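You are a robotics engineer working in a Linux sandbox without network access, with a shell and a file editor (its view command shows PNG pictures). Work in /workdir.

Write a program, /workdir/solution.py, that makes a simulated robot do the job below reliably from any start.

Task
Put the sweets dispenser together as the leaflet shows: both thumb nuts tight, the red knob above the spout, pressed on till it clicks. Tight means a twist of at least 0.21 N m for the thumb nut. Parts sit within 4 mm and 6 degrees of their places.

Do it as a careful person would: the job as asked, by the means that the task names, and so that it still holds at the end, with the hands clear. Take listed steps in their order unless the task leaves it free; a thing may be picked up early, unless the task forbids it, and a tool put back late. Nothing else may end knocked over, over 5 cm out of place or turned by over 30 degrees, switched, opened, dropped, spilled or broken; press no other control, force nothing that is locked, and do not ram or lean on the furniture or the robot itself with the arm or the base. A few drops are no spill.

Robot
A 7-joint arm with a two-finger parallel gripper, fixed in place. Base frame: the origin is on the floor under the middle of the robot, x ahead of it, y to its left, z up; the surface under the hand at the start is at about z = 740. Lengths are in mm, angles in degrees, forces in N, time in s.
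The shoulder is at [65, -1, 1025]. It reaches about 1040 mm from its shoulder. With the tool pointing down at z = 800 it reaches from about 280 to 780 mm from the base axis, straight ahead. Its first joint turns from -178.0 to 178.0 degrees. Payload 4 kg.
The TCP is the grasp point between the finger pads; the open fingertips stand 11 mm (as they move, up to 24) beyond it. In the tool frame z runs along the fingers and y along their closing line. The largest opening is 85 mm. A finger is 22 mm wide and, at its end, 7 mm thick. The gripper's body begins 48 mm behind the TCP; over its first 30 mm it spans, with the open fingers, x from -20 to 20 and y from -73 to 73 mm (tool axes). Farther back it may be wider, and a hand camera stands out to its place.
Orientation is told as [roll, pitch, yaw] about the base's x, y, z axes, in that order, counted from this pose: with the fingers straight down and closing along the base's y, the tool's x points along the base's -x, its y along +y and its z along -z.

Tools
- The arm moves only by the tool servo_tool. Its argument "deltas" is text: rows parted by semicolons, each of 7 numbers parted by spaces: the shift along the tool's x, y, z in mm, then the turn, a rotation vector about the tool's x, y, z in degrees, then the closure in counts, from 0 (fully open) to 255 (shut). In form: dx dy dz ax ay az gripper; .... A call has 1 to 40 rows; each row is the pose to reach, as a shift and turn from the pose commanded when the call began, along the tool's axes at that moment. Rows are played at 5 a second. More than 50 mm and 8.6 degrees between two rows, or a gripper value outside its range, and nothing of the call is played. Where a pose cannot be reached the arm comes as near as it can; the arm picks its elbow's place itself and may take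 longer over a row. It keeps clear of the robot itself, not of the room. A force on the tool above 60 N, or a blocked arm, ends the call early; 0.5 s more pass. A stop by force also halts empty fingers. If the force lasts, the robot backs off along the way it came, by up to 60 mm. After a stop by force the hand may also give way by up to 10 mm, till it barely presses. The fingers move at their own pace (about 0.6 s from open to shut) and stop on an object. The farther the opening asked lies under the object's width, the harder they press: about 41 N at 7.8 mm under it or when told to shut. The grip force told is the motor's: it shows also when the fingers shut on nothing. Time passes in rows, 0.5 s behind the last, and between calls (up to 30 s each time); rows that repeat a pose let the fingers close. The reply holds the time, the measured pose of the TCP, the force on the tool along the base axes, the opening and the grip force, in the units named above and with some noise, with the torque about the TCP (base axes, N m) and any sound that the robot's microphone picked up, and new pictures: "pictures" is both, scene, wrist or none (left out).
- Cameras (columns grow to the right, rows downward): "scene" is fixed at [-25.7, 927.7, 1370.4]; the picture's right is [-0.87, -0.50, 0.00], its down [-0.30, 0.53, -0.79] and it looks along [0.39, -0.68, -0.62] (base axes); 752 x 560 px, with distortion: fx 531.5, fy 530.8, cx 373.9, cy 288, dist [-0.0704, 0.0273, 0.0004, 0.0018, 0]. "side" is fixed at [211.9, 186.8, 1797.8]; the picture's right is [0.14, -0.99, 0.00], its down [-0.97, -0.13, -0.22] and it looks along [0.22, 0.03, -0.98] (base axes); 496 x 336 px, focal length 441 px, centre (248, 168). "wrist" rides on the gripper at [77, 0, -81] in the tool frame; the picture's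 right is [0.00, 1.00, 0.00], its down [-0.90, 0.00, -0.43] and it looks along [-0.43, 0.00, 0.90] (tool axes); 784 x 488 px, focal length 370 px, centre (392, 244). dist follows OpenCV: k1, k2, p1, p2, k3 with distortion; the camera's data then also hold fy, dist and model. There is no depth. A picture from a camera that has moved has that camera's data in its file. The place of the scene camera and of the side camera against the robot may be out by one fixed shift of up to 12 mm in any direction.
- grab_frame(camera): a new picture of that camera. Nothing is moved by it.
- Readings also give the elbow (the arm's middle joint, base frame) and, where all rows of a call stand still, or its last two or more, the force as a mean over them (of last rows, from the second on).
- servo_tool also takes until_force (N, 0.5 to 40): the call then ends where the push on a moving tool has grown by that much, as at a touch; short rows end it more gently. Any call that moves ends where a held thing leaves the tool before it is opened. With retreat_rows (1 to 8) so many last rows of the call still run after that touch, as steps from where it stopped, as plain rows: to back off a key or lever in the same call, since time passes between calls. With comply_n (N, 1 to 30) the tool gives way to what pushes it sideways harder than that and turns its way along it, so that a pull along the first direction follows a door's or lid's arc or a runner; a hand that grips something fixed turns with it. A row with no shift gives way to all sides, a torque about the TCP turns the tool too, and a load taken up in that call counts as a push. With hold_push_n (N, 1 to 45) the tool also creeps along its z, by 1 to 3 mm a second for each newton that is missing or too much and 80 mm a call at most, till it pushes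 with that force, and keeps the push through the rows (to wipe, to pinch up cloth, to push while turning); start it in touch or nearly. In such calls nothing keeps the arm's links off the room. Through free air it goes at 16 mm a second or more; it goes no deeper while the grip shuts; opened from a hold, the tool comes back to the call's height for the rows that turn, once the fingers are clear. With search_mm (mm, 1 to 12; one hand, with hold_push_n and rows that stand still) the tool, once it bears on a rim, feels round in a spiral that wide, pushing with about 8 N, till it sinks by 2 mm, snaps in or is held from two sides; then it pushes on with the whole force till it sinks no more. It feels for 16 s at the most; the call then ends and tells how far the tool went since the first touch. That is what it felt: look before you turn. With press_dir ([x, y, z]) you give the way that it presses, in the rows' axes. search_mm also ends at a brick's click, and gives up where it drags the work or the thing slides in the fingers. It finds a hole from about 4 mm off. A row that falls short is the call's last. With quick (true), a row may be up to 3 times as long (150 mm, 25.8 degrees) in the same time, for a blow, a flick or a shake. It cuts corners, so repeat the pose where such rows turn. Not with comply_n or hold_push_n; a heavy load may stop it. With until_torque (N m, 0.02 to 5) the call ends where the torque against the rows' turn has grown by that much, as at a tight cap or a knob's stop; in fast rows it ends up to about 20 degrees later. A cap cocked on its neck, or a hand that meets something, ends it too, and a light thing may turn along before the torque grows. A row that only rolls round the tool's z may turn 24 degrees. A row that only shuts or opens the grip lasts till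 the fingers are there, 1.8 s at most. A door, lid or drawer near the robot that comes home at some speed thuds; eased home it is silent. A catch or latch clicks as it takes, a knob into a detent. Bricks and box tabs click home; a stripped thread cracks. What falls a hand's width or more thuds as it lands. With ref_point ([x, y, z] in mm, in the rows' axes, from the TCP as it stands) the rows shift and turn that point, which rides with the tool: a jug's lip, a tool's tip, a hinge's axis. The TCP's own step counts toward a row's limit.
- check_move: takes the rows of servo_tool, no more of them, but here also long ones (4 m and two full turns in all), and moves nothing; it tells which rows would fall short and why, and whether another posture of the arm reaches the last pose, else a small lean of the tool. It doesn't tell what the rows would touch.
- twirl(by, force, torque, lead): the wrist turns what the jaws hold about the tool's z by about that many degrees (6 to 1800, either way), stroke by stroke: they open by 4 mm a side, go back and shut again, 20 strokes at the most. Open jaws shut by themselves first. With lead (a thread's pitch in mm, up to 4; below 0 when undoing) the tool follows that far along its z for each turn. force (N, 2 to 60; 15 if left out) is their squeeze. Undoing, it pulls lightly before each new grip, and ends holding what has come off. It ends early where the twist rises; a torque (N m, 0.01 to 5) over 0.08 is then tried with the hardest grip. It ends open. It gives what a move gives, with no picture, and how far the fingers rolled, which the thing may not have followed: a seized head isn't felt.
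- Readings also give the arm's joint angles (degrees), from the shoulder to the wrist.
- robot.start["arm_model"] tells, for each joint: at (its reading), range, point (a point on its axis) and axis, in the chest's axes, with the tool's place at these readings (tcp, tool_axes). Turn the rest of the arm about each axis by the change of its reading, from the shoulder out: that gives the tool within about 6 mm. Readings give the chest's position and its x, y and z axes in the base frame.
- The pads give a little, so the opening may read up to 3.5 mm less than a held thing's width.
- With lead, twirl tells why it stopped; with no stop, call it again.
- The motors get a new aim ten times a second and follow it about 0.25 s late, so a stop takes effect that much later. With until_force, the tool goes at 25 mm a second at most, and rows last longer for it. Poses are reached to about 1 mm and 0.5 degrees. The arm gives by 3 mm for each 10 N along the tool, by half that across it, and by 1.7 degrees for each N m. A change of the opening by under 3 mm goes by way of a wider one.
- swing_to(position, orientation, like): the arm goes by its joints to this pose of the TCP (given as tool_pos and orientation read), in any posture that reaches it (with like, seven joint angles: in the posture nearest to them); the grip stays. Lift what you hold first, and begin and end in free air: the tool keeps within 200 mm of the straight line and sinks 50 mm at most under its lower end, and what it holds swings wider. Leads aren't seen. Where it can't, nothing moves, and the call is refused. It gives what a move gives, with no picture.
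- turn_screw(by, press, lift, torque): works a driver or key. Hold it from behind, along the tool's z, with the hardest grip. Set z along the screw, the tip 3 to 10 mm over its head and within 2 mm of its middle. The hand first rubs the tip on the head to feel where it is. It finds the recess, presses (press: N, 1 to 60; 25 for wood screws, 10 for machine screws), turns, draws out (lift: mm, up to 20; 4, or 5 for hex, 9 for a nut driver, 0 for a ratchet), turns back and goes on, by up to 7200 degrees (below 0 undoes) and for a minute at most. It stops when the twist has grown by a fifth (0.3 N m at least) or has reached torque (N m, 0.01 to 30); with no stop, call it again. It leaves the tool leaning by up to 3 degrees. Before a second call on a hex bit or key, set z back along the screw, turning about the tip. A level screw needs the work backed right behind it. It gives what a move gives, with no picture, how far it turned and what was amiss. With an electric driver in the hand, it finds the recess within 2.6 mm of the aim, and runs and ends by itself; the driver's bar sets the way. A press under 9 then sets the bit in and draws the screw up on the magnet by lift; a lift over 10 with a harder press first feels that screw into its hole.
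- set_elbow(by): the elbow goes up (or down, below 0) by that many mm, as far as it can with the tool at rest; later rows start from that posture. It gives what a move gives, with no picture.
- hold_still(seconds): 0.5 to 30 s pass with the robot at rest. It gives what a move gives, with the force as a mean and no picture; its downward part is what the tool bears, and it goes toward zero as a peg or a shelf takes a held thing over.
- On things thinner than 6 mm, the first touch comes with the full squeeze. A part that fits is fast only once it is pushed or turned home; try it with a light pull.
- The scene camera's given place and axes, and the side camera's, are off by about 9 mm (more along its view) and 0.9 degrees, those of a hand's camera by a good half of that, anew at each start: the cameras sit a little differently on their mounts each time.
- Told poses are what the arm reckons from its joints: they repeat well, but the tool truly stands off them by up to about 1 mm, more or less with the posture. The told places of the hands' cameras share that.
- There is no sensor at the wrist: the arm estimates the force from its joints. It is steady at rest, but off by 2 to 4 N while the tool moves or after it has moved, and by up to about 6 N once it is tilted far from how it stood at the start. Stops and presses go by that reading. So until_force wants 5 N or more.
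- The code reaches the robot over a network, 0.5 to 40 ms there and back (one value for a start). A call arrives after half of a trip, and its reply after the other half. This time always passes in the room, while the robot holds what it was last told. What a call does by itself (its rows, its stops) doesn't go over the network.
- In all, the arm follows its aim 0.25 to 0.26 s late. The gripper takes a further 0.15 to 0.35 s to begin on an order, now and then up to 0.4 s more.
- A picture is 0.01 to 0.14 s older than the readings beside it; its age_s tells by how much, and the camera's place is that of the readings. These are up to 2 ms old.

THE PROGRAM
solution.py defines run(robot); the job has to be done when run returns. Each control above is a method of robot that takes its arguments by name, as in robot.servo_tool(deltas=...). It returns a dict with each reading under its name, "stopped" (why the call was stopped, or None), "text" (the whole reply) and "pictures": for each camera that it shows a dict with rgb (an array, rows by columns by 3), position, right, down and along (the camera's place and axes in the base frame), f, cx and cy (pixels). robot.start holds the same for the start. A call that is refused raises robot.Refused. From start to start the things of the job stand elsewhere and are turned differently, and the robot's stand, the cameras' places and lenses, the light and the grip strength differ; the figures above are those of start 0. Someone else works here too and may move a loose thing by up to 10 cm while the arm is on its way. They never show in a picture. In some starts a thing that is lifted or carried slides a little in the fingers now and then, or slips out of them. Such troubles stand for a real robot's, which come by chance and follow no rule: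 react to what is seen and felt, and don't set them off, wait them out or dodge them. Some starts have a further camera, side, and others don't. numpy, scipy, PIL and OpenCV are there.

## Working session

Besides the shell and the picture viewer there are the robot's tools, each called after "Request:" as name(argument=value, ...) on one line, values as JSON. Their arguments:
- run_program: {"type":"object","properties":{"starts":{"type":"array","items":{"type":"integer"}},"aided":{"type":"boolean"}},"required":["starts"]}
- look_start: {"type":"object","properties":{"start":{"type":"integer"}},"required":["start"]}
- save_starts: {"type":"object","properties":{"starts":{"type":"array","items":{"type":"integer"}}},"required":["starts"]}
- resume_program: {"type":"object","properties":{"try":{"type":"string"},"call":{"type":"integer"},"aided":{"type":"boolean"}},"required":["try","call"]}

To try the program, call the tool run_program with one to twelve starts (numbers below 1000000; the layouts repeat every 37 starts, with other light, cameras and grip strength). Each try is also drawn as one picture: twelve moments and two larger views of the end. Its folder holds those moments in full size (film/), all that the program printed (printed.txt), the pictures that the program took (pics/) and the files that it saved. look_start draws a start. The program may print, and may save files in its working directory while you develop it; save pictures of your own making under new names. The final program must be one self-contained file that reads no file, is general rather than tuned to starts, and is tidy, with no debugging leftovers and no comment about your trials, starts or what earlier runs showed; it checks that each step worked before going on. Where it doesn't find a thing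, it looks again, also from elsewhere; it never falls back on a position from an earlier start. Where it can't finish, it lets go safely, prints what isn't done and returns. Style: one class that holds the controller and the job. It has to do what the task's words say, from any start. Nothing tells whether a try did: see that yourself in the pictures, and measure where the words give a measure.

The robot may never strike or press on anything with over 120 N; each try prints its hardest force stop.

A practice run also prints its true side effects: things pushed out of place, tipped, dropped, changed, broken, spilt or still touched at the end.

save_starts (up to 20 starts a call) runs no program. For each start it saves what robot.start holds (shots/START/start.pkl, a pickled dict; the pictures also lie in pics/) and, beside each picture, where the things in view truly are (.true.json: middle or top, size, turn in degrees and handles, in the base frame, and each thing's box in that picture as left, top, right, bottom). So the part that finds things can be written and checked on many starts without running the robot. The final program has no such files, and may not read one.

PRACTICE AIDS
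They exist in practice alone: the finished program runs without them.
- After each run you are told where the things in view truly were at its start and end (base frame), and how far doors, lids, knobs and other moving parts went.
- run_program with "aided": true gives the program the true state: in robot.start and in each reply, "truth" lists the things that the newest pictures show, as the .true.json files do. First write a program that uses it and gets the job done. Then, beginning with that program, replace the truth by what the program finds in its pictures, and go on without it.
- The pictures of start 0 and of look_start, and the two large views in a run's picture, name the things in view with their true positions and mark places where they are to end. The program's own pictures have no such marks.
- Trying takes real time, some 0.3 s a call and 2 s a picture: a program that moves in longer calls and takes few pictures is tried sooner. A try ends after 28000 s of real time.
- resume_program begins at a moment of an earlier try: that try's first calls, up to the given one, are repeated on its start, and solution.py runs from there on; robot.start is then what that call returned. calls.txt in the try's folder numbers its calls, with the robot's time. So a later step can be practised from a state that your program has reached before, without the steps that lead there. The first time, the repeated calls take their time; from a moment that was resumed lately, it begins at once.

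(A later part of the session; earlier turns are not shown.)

```bash
cd /workdir; ls; ls dev dev/src; wc -l dev/src/*.py; cat dev/build.py; cat dev/m11.py
```

```text
dev
pics
runs
shots
solution.py
start0
dev:
a.png
b0.png
b1.png
b2.png
base.py
build.py
core.py
crop.py
e1.py
e2.py
e3.py
e4.py
e5.py
ed.py
g1.py
g2.py
g3.py
g4.py
g5.py
g6.pkl
g6.py
g7.py
geo.py
harness.py
js.py
kin.py
lay.py
ld.py
m.png
m1.png
m1.py
m10.py
m11.py
m12.py
m13.py
m2.py
m3.py
m4.py
m5.py
m6.py
m7.py
m8.py
m9.py
mab.png
mcd.png
mont.py
mount9.npy
o1.txt
o2.txt
ortho.py
ov.py
reach.py
sheet.py
sheet0.png
sheet12.png
sheet24.png
sheet36.png
src
src_ctx2
src_ctx3
src_ctx4
src_ctx5
src_ctx6
stat.py
t.py
t10.py
t11.py
t12.py
t13.py
t14.py
t15.py
t16.py
t17.py
t18.py
t18b.py
t18c.py
t19.py
t2.py
t20.py
t21.py
t22.py
t23.py
t24.py
t3.py
t4.py
t5.py
t6.py
t7.py
t8.py
t9.py
tri.py
v1.py
vis.py

dev/src:
p1.py
p1b.py
p2.py
p3.py
p4.py
p4b.py
p5.py
p6.py
  342 dev/src/p1.py
   89 dev/src/p1b.py
  160 dev/src/p2.py
  311 dev/src/p3.py
   86 dev/src/p4.py
  197 dev/src/p4b.py
  243 dev/src/p5.py
  177 dev/src/p6.py
 1605 total
import sys,glob,pickle,zlib,base64
# build.py [main.py [mark.pkl]]
src=''.join(open(f).read() for f in sorted(glob.glob('/workdir/dev/src/p*.py')))
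open('/workdir/dev/core.py','w').write(src+open('/workdir/dev/harness.py').read())
if len(sys.argv)>1 and sys.argv[1]=='final': open('/workdir/solution.py','w').write(src)
elif len(sys.argv)>1:
    st='None'
    if len(sys.argv)>2:
        raw=open(sys.argv[2],'rb').read(); st=repr(base64.b64encode(zlib.compress(raw)).decode()); print('resume call',pickle.loads(raw)['n'])
    open('/workdir/solution.py','w').write(src+open('/workdir/dev/harness.py').read()+'\nSTATE='+st+'\n'+open(sys.argv[1]).read())
class Job(Dev):
    quiet=True; told=set()
    def fit(s,thing,frame,views,*a,**k):
        new,share=Assembler.fit(s,thing,frame,views,*a,**k); who=sys._getframe(1).f_code.co_name
        if who in('place_again','confirm') or who=='follow_stand' and (a[0][0]<3 or norm((new-thing.pose)[:3,3])>2 and share>.6): s.show(who,views[-1],thing,share,new,frame,a,k)
        return new,share
    def inspect(s,view):
        old=view.tool@s.hold; super().inspect(view); new=view.tool@s.hold
        s.show('inspect',view,s.held,Assembler.fit(s,s.held,new,[view],[0]*6,(2,))[1],new,old)
    def twist(s,nut,torque):
        r=super().twist(nut,torque); s.tw=getattr(s,'tw','')+('STF' if r else 'stf')[(torque!=SNUG)+(torque==FIRM)]; return r
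    def tighten(s,nut):
        s.tw=''
        try: return super().tighten(nut)
        finally: print('  tighten N',s.strength,s.tw)
    def overview(s):
        v=super().overview(); s.dump('over',v,table=s.table); cv2.imwrite('v%03d_over.jpg'%s.shots,v.rgb[::-1,::-1,::-1]); v.n=s.shots
        for t in v.truth or []:
            n,P=true_pose(t); T=[x for x in s.things.values() if n in x.name and x.pose is not None and x is not s.held]
            if T:
                d=min(norm(apply(x.pose,x.shape.middle)[:2]-t['centre'][:2]) for x in T)
                if d>20 and (n,tuple(t['centre'])) not in s.told: s.told.add((n,tuple(t['centre']))); print('  TRUTH moved',n,t['centre'],t['yaw'],t['tilt'],round(d))
        return v
    def match_on_table(s,thing,views,rests):
        m,f=super().match_on_table(thing,views,rests); e=''
        if f is not None:
            c=apply(f,thing.shape.middle); T=[t for v in views for t in v.truth or [] if NAMES[t['name']] in thing.name]
            e='at %s up %s yaw %.0f'%(c.round(0),f[2,:3].round(2),bearing(f[:3,1])-90)
            if T: t=min(T,key=lambda t:norm(c-t['centre'])); e+=' err %s tyaw %s tilt %s'%((c-t['centre']).round(0),t['yaw'],t['tilt'])
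        print('  find',thing.name,'v%s'%[v.n for v in views][-3:],'%.2f'%m,e); return m,f
    def calibrate(s):
        V=super().calibrate(); print('cal',len(V),s.mount[:3,3].round(1)); return V
    def plan(s,thing,*a):
        t=time.process_time(); p=super().plan(thing,*a)
        print('  plan',thing.name,p and '%d (grip %d w%.0f, %d, %d)'%(p.cost,p.grip.cost,p.grip.width,slant(-(p.start@p.grip.tool)[:3,2]),slant(-(p.goal@p.grip.tool)[:3,2])),'cpu %.0f'%(time.process_time()-t)); return p
    def offer(s,spin):
        r=super().offer(spin); print('  offer',r,'short %.1f'%s.shortfall(),s.reply['force']); return r
    def grope(s):
        p=s.tool; super().grope(); print('  grope',(s.tool-p)[:3,3].round(1),'short %.1f'%s.shortfall(),s.reply['text'][:0],s.reply['stopped'])
    def seated(s,thing):
        r=super().seated(thing); d=inv(s.seat(thing))@thing.pose
        if norm(d[:3,3])<30: print('  seated',r,d[:3,3].round(1),np.round(mismatch(thing,thing.pose,s.seat(thing)),1))
        return r
    def attempt(s,thing):
        s.mark(thing.name+str(s.robot.n)); return super().attempt(thing)
    def back_off(s):
        print('  at t',s.reply['t'],'call',s.robot.n,'tool',s.tool[:3,3].round(0),'open',s.opening); return super().back_off()
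def run(robot):
    a=Job(robot,STATE)
    if STATE: a.take_stock=lambda:None; inst=a.install; a.install=lambda t: t.done or inst(t)
    out=sys.stdout; sys.stdout=open('log.txt','w',buffering=1)
    try: a.assemble()
    finally:
        sys.stdout.close(); sys.stdout=out
        L=open('log.txt').read().split('\n'); print('placed',sum(t.done for t in a.things.values()),'N',a.strength,[l for l in L if l.startswith(('Setback','Stopped'))][:12])
```

```bash
cd /workdir; cat dev/src/p1.py dev/src/p1b.py
```

```text
"""Put the sweets dispenser together with a 7-joint arm and its wrist camera.

Every part has a model of convex solids.  The models' edges are fitted to the
pictures to find the parts, on the table and in the fingers; their solids keep
the hand clear of things.  Lengths are in mm and angles in degrees; a pose is a
4 x 4 matrix.
"""
import math
from contextlib import suppress
from functools import lru_cache
from itertools import product
from operator import itemgetter
from types import SimpleNamespace as Record

import cv2
import numpy as np
from numpy.linalg import inv, norm
from scipy.spatial import ConvexHull
from scipy.spatial.transform import Rotation

X, Y, Z = np.eye(3)
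DOWN = np.diag([-1.0, 1.0, -1.0])       # the tool's axes at orientation [0, 0, 0]
TABLE = 740.0
MAST = np.array([-55.0, 175.0])         # where the mast on the robot's own pedestal stands
REACH = 1300                            # how far from the base the table is charted
OPEN = 85.2                             # the largest opening of the fingers
STROKE = 33.0                           # how far the hand can roll either way beside the hopper
SNUG = 0.14                             # the twist in N m that tells that a nut bears on the hopper
TIGHT = 0.24                            # the twist that proves it tight, if the fingers can give it
FIRM = 0.38                             # the twist to which the nuts are tightened
LEANING = np.array([[1, 0, 0, 0], [0, 0.9962, -0.0872, 0],     # the ticket's pose in its rest
                    [0, 0.0872, 0.9962, 5], [0, 0, 0, 1]])
WIDE = (12, 8, 6, 4, 3, 2, 2)           # how far edges are looked for, in pixels, round by round
NARROW = (6, 4, 3, 2, 2)
SURVEYS = ((600, 25), (500, 10), (700, 30), (600, 15))  # radii and tilts for looking along the table
CAMERA = np.array([[0, -0.9031, -0.4295, 77],   # the wrist camera's pose in the tool frame
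                   [1, 0, 0, 0], [0, -0.4295, 0.9031, -81], [0, 0, 0, 1]])

first = itemgetter(0)


# ---------------------------------------------------------------- poses

def rot(vector):
    return Rotation.from_rotvec(vector, degrees=True).as_matrix()


def rotvec(matrix):
    return Rotation.from_matrix(matrix).as_rotvec(degrees=True)


def unit(vectors):
    return vectors / np.maximum(norm(vectors, axis=-1, keepdims=True), 1e-12)


def wrap(angle, period=360):
    return (angle + period / 2) % period - period / 2


def pose(place=(0, 0, 0), axes=np.eye(3)):
    matrix = np.eye(4)
    matrix[:3, :3], matrix[:3, 3] = axes, place
    return matrix


def turn(vector):
    return pose(axes=rot(vector))


def shifted(frame, shift, vector=(0, 0, 0)):
    """The pose moved, and turned about its own origin, along the outer axes."""
    return pose(frame[:3, 3] + shift, rot(vector) @ frame[:3, :3])


def apply(frame, points):
    return np.asarray(points, float) @ frame[:3, :3].T + frame[:3, 3]


def apart(a, b):
    """The distance and the angle between two poses."""
    return norm(a[:3, 3] - b[:3, 3]), norm(rotvec(a[:3, :3].T @ b[:3, :3]))


def between(a, b, step=40.0, angle=7.0):
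    """Evenly spaced poses on the straight way from a to b, without a."""
    shift, vector = b[:3, 3] - a[:3, 3], rotvec(b[:3, :3] @ a[:3, :3].T)
    count = max(1, math.ceil(max(norm(shift) / step, norm(vector) / angle)))
    return [shifted(a, shift * i / count, vector * i / count) for i in range(1, count + 1)]


def bearing(vector):
    return math.degrees(math.atan2(vector[1], vector[0]))


def slant(vector):
    """The angle between a unit vector and the upward vertical."""
    return math.degrees(math.acos(max(-1, min(1, vector[2]))))


def lean_and_yaw(tool):
    """Split the tool's orientation into a yaw with the fingers down, followed by a lean."""
    axis = np.cross(-Z, tool[:3, 2])
    lean = unit(axis) * math.degrees(math.atan2(norm(axis), -tool[2, 2]))
    return lean, bearing((rot(-lean) @ tool[:3, :3] @ DOWN)[:, 0])


def connect(start, last, limits, advance, chance):
    """The corners of a way from start to last, found by growing a random tree from either end.

    advance(a, b) tells how far the straight line from a to b is free.  Gives [] if there is none.
    """
    trees, aim = ([[start]], [[last]]), last    # a tree holds the ways from its root
    for count in range(400):
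        for tree in trees[::(-1) ** count]:
            way = min(tree, key=lambda way: norm(way[-1] - aim))
            aim = advance(way[-1], aim)
            tree.append(way + [aim])
        if np.allclose(trees[0][-1][-1], trees[1][-1][-1]):
            return trees[0][-1] + trees[1][-1][-2::-1]
        aim = start + chance.random() * (last - start) + chance.normal(0, 10 + count / 8, len(last))
        aim = np.clip(aim, *limits.T)
    return []


# ---------------------------------------------------------------- solids

def box(x0, x1, y0, y1, z0, z1):
    return np.array(list(product((x0, x1), (y0, y1), (z0, z1))), float)


def level(outline, height, axis=2):
    return np.insert(np.array(outline, float), axis, height, axis=1)


def prism(outline, low, high, axis=2):
    return np.vstack([level(outline, low, axis), level(outline, high, axis)])


def circle(radius, x=0.0, corners=24):
    angles = np.arange(corners) * 2 * np.pi / corners
    return np.c_[x + radius * np.cos(angles), radius * np.sin(angles)]


def rectangle(x, y):
    return np.array([[-x, -y], [x, -y], [x, y], [-x, y]], float)


def rounded(x, y, radius):
    arc = circle(radius)[:7] + [x - radius, y - radius]
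    return np.vstack([arc, arc[::-1] * [-1, 1], -arc, arc[::-1] * [1, -1]])


def mirrored(*solids, axis=0):
    return [s * np.where(np.arange(3) == axis, sign, 1) for s in solids for sign in (1, -1)]


def walls(x, y, thickness, low, high):
    return (mirrored(box(x - thickness, x, -y, y, low, high))
            + mirrored(box(-x, x, y - thickness, y, low, high), axis=1))


def body(solids):
    """The face planes of convex solids, and where each solid's planes begin."""
    planes = [np.unique(ConvexHull(s).equations.round(5), axis=0) for s in solids]
    return np.vstack(planes), np.cumsum([0] + [len(p) for p in planes[:-1]])


def outside(solid_body, points):
    """How far the points lie outside the body at least; below zero they are inside."""
    planes, starts = solid_body
    return np.maximum.reduceat(points @ planes[:, :3].T + planes[:, 3], starts, axis=1).min(1)


def hidden(solid_body, points, eye):
    """Which points the body hides from the eye."""
    planes, starts = solid_body
    a, b = points @ planes[:, :3].T + planes[:, 3], planes[:, :3] @ eye + planes[:, 3]
    cut = a / np.where(np.abs(a - b) < 1e-9, 1e-9, a - b)
    enter = np.maximum.reduceat(np.where(a > 0, np.where(b > 0, 2, cut), 0), starts, axis=1)
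    leave = np.minimum.reduceat(np.where((a <= 0) & (b > 0), cut, 1), starts, axis=1)
    return (enter < leave).any(1)


def dotted(a, b, gap, *more):
    """Rows of a point and the direction along the line from a to b, each followed by more."""
    count = max(1, round(norm(b - a) / gap))
    return [np.r_[(a + (b - a) * (i + 0.5) / count, unit(b - a)) + more] for i in range(count)]


def edge_rows(solids, gap):
    """Points along the solids' edges, with the direction and the two faces' normals."""
    rows = []
    for solid in solids:
        hull = ConvexHull(solid)
        for face, side in product(range(len(hull.simplices)), range(3)):
            other = hull.neighbors[face, side]
            normals = hull.equations[face, :3], hull.equations[other, :3]
            if other > face and normals[0] @ normals[1] < 0.9999:
                rows += dotted(*solid[np.delete(hull.simplices[face], side)], gap, *normals)
    return np.array(rows)


def shape(solids, lines=(), plain=(), clear=(), bulk=None, gap=2.5):
    """A model: solids with edges, drawn lines, solids without edges and see-through solids.

    The hand keeps clear of all these solids or, if it is given, of the bulk.
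    """
    opaque, whole = body([*solids, *plain]), bulk or [*solids, *plain, *clear]
    rows = edge_rows(solids, gap)
    rows = rows[np.sort(np.unique(rows[:, :3].round(1), axis=0, return_index=True)[1])]
    points, along, left, right = np.split(rows, 4, axis=1)
    angles = (np.arange(24)[:, None, None] + 0.37) * np.pi / 12
    ring = np.cos(angles) * left + np.sin(angles) * np.cross(along, left)
    free = np.array([outside(opaque, points + 0.2 * ray) > 1e-3 for ray in ring])
    smooth = (left * right).sum(1) > 0.93       # such an edge shows only as an outline
    rows = np.c_[points, along, unit((ring * free[..., None]).sum(0)),
                 rows[:, 6:] * smooth[:, None]]
    rows = list(rows[free.any(0) & (smooth | (np.abs(free.sum(0) - 12) > 1))])
    for line in lines:
        for a, b in zip(line, np.roll(line, 1, 0)):
            rows += dotted(a, b, gap, Z if a[2] > 1 else -Z, np.zeros(6))
    points, along, out, left, right = np.split(np.array(rows), 5, axis=1)
    rim = np.vstack([edge_rows(whole, 3 * gap)[:, :3], *whole])
    rim = rim[np.unique((rim / 3).round(), axis=0, return_index=True)[1]]
    middle = (rim.min(0) + rim.max(0)) / 2
    return Record(points=points, along=along, out=out, left=left, right=right, opaque=opaque,
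                  solids=[*solids, *plain], whole=body(whole), rim=rim, middle=middle,
                  radius=norm(rim - middle, axis=1).max())


def room(shape_a, pose_a, shape_b, pose_b):
    """How much room there is between two posed shapes at least."""
    frame = inv(pose_b) @ pose_a
    rough = outside(shape_b.whole, apply(frame, [shape_a.middle]))[0] - shape_a.radius
    if rough > 60:
        return rough
    return min(outside(shape_b.whole, apply(frame, shape_a.rim)).min(),
               outside(shape_a.whole, apply(inv(frame), shape_b.rim)).min())


# ---------------------------------------------------------------- the hand and the things

def fingertip(opening):
    """How far the fingertips stand beyond the TCP."""
    return math.sqrt(57.5 ** 2 - (37 - (OPEN - opening) / 2) ** 2) - 33.5


@lru_cache(maxsize=None)
def hand_shape(opening):
    """The gripper with its camera and the wrist, in the tool frame."""
    y, tip, share = opening / 2, fingertip(opening), opening / OPEN
    knuckle = -64 - 24 * share
    pad = box(-11, 11, y, y + 7.5, tip - 38, tip)
    back = box(-8, 8, y + 7, y + 14.5, tip - 38, tip - 4)
    finger = np.vstack([box(-12, 12, y + 6, y + 16, tip - 40, tip - 32),
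                        box(-14, 14, y + 16, y + 31, tip - 58, tip - 46)])
    links = np.vstack([box(-19.5, 19.5, y + 18, y + 31, tip - 58, tip - 45),
                       box(-19.5, 19.5, 7, 63 + 10 * share, knuckle - 7, knuckle + 7),
                       box(-19.5, 19.5, 7, 37, -95, -70)])
    mounts = [box(62, 102, -20, 20, -115, -75), box(30, 85, -47, 47, -160, -110),
              box(-62, -30, -18, 18, -125, -81)]
    wrist = [prism(circle(38, corners=12), -140, -78), prism(circle(49, corners=12), -360, -140)]
    return shape(mirrored(pad, axis=1), plain=mirrored(back, finger, links, axis=1),
                 clear=mounts + wrist, gap=4)


def stand_shape():
    """Origin on the table under the pocket, x along the posts, the spout towards -y."""
    return shape([box(-40, 40, -40, 40, 10.2, 70), *walls(40, 40, 8.5, 70, 78.9),
                  *[w - 98 * Y for w in walls(49.9, 30.4, 3.3, 10.2, 15.7)],
                  *mirrored(prism(circle(7.9, 97), 10.2, 123.3),
                            prism(circle(2.9, 97), 123.3, 134.2))],
                 lines=[level(rectangle(20, 20), 70), level(rectangle(113.2, 86.8) - [0, 43.8], 10.2)],
                 plain=[box(-115, 115, -132.5, 44.5, 0, 10.2), box(-22, 22, -71, -38, 38, 60)])


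def dish_shape():
    return shape([prism(rounded(44.7, 25.2, 9.2), 2.7, 21.2)],
                 lines=[level(rounded(43.5, 24, 8), 21.2)], plain=[box(-40, 40, -21, 21, 0, 3)],
                 bulk=[*walls(45, 25.5, 2, 0, 21.2), box(-45, 45, -25.5, 25.5, 0, 2.5)])


def housing_shape():
    """The slots for the wheel's shaft are in the walls at +y and -y."""
    side = prism([[25, 0], [29, 0], [29, 53], [27, 53], [25, 49.8]], -29, 29, 1)
    cheek = prism([[4.5, 0], [25, 0], [25, 53], [7.8, 53], [4.5, 46.7]], 25, 29, 1)
    sill = box(-5.5, 5.5, 25, 29, 0, 25.5)
    return shape(mirrored(side, *mirrored(cheek, axis=1)) + mirrored(sill, axis=1), gap=2)


def wheel_shape():
    """Origin amid the paddles, one of them upright, the long end of the shaft towards -y."""
    half = np.array([[21, -20.5], [21, 20.5], [18, 23.5], [-18, 23.5]])
    blade = prism(np.vstack([half, -half]), -1.55, 1.55)
    shaft = np.vstack([prism(circle(4), -50.2, 33, 1), prism(circle(2.5), -52.2, -50.2, 1)])
    return shape([blade @ rot(angle * Y) for angle in (30, 90, 150)] + [shaft], gap=1.5)


def hopper_shape():
    return shape(walls(29, 29, 3, 0, 12)
                 + mirrored(box(29, 109.9, -20, 20, 0, 4.8), box(43, 52, -12, 12, 40, 45)),
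                 lines=[*mirrored(level(circle(3.75, 97, 16), 4.8)),
                        level(rectangle(54.8, 28.7), 114), level(rectangle(52.5, 26.4), 114)],
                 clear=[box(-55, 55, -29, 29, 12, 39), *walls(55, 29, 2.5, 39, 114.6)])


def baffle_shape():
    roof = prism([[-20, 0], [20, 0], [20, 2.6], [0, 16], [-20, 2.6]], -24.5, 24.5, 1)
    return shape([roof, box(-50.5, 50.5, -5, 5, 0, 6), prism(circle(3.7), 5, 39.5),
                  box(-6.6, 6.6, -11.6, 11.6, 38.5, 59.7)], gap=2)


def lid_shape():
    return shape([box(-56.7, 56.7, -30.6, 30.6, 9, 11.7), *walls(41, 7.2, 3.5, 11.7, 27.9)],
                 plain=[box(-51, 51, -25, 25, 0, 9)], gap=2)


def nut_shape():
    return shape([prism(circle(13), 3.3, 14.8), prism(circle(10), 0, 3.3)],
                 lines=[level(circle(3.1, corners=12), z) for z in (0, 14.8)],
                 bulk=[prism(circle(13), 0, 14.8)])


def knob_shape():
    """The bore opens at z = 0."""
    return shape([prism(circle(16.4), 0.2, 23.4)], lines=[level(circle(4.2), 0.2)])


def ticket_shape():
    return shape([box(-35, 35, -1.55, 1.55, 0, 50)], gap=1.5)


def rest_shape(*ticket):
    blocks = mirrored(box(-30, 30, 2.5, 18, 0, 16), axis=1)
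    return shape([*blocks, *ticket], bulk=blocks, gap=1.5)


def easel_shape():
    """The leaflet leans back towards +y."""
    board = prism([[-96.5, 0], [-94, 0], [96.5, 262], [96.5, 265]], -210, 210, 0)
    base = box(-210, 210, -96.5, 96.5, 0, 2)
    return shape([board], plain=[base], bulk=[np.vstack([board, base])], gap=8)


def pinch(centre, axis, width, opening, depths, cost=0, leans=range(0, 360, 15), shut=0):
    """Grips from all round whose pads close along the axis, the tips so deep beyond the centre.

    The fingers come with the opening, and are then told to close to shut.
    """
    grips = []
    for side, lean, depth in product((1, -1), leans, depths):
        ahead = rot(lean * axis) @ (-Z if axis[1] else np.cross(Y, axis))
        tool = pose(centre + ahead * (depth - fingertip(width)),
                    np.c_[np.cross(side * axis, ahead), side * axis, ahead])
        grips.append(Record(tool=tool, width=width, opening=opening, shut=shut,
                            cost=cost + 4 * (depths[0] - depth)))
    return grips


def resting_poses(model, turns):
    """The different ways in which a model can lie on the table, the steadiest first."""
    planes = np.unique(ConvexHull(model.rim).equations.round(4), axis=0)
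    centre = np.average([s.mean(0) for s in model.solids], 0,
                        [ConvexHull(s).volume for s in model.solids])
    heights = -(planes @ [*centre, 1])
    found = []
    for height, plane in sorted(zip(heights, planes), key=first):
        up = -plane[:3]
        if ((planes @ [*(centre - height * up), 1]).max() < 0.05
                and all(f[2, :3] @ spin[:3, :3] @ up < 0.96 for f in found for spin in turns)):
            side = unit(np.cross(Y if abs(up[1]) < 0.9 else Z, up))
            found.append(pose((TABLE - plane[3]) * Z, np.array([side, np.cross(up, side), up])))
    return found


def mismatch(thing, a, b):
    """The distance and the angle between two poses of a thing, as far as its shape tells."""
    middle = pose(thing.shape.middle)
    return min((apart(a @ spin @ middle, b @ middle) for spin in thing.turns), key=lambda gap: gap[1])


def catalogue():
    """The things, the parts among them in the leaflet's order.

    turns leave a thing's shape as it is; seat is a part's place in the stand's frame, way_in the
    length of its last straight way there, and base the thing that receives it.
    """
    def thing(name, model, colour, turns=180 * Z, seat=np.eye(4), way_in=0, base='stand', grips=()):
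        grips = [g for g in grips
                 if all(room(hand_shape(g.opening), g.tool @ pose(-back * Z), model, np.eye(4)) > 1.5
                        for back in (0, 15, 40))]
        turns = [turn(i * turns) for i in range(round(360 / norm(turns)))]
        rests = resting_poses(model, turns)[:1 if name == 'ticket' else None]
        usual = rests[0] if name == 'wheel' else pose(TABLE * Z)
        return name, Record(name=name, shape=model, colour=colour, turns=turns, seat=seat,
                            way_in=way_in, base=base, grips=grips, rests=rests, usual=usual,
                            pose=None, fell=False, done=False)

    nut_grips, aslant = pinch(9.5 * Z, Y, 27.5, 46, (4.5, 1, -2)), rot(30 * Y) @ X
    return dict([
        thing('stand', stand_shape(), 'any', 360 * Z),
        thing('leaflet', easel_shape(), 'any', 360 * Z),
        thing('rest', rest_shape(), 'any'),
        thing('rest with ticket', rest_shape(apply(LEANING, ticket_shape().solids[0])), 'any', 360 * Z),
        thing('dish', dish_shape(), 'any', seat=pose([0, -98, 10.2]), way_in=6,
              grips=pinch([0, -24.5, 15], Y, 2, 22, (7, 3, -1))
              + pinch([44, 0, 15], X, 2, 22, (7, 3, -1), 40) + pinch(12 * Z, Y, 51, 70, (6, 0), 60)
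              + pinch([0, -16, 10.6], Z, 21, 42, (6, 0), 90)),
        thing('housing', housing_shape(), 'any', seat=pose(70 * Z), way_in=9,
              grips=pinch(36 * Z, X, 58, 78, (12, 4)) + pinch(36 * Z, Y, 58, 78, (12, 4), 10)),
        thing('wheel', wheel_shape(), 'blue', 60 * Y, pose(99.5 * Z), 45, 'housing',
              pinch(16 * Z, X, 3, 11, (4.5, 2, 0)) + pinch(-43 * Y, aslant, 8, 28, (7, 4), 70)
              + pinch(0 * Z, aslant, 42, 60, (8, 4), 70)),
        thing('hopper', hopper_shape(), 'red', seat=pose(123.3 * Z), way_in=12,
              grips=pinch(100 * Z, Y, 58, 80, (15, 8))
              + pinch([53.7, 0, 104], X, 2.5, 24, (16, 8, 0), 60) + pinch(6 * Z, Y, 58, 80, (3,), 90)),
        thing('left nut', nut_shape(), 'yellow', 30 * Z, pose([-97, 0, 128.1]), 7, grips=nut_grips),
        thing('right nut', nut_shape(), 'yellow', 30 * Z, pose([97, 0, 128.1], rot(180 * Z)), 7,
              grips=nut_grips),
        thing('knob', knob_shape(), 'red', 30 * Z, pose([0, -35, 99.5], rot(90 * X)), 19, 'wheel',
              pinch(13 * Z, Y, 33, 52, (9, 5, 1))),
        thing('baffle', baffle_shape(), 'yellow', seat=pose(168.3 * Z), way_in=71, base='hopper',
              grips=pinch(50 * Z, X, 13.4, 34, (10, 5, 0)) + pinch(50 * Z, Y, 23.8, 40, (10, 5, 0), 30)
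              + pinch(8 * Z, Y, 49, 68, (5, 0), 80)
              + pinch([34, 0, 3], Y, 10, 28, (3, 0), 90) + pinch([34, 0, 3], Z, 6, 24, (5,), 90)),
        thing('lid', lid_shape(), 'red', seat=pose(230.3 * Z), way_in=9, base='hopper',
              grips=pinch(21 * Z, Y, 14.6, 36, (7, 3, -1)) + pinch(10 * Z, Y, 61.5, 80, (8, 3), 80)
              + pinch([0, -20, 6], Z, 11.7, 28, (8, 3), 90)),
        thing('ticket', ticket_shape(), 'any', seat=pose(242.3 * Z), way_in=17, base='lid',
              grips=pinch(38 * Z, Y, 3, 26, (11, 6, 0))
              + pinch(24 * Z, X, 70, 85, (-4.6,), 90, leans=(60,), shut=67.5))])
```

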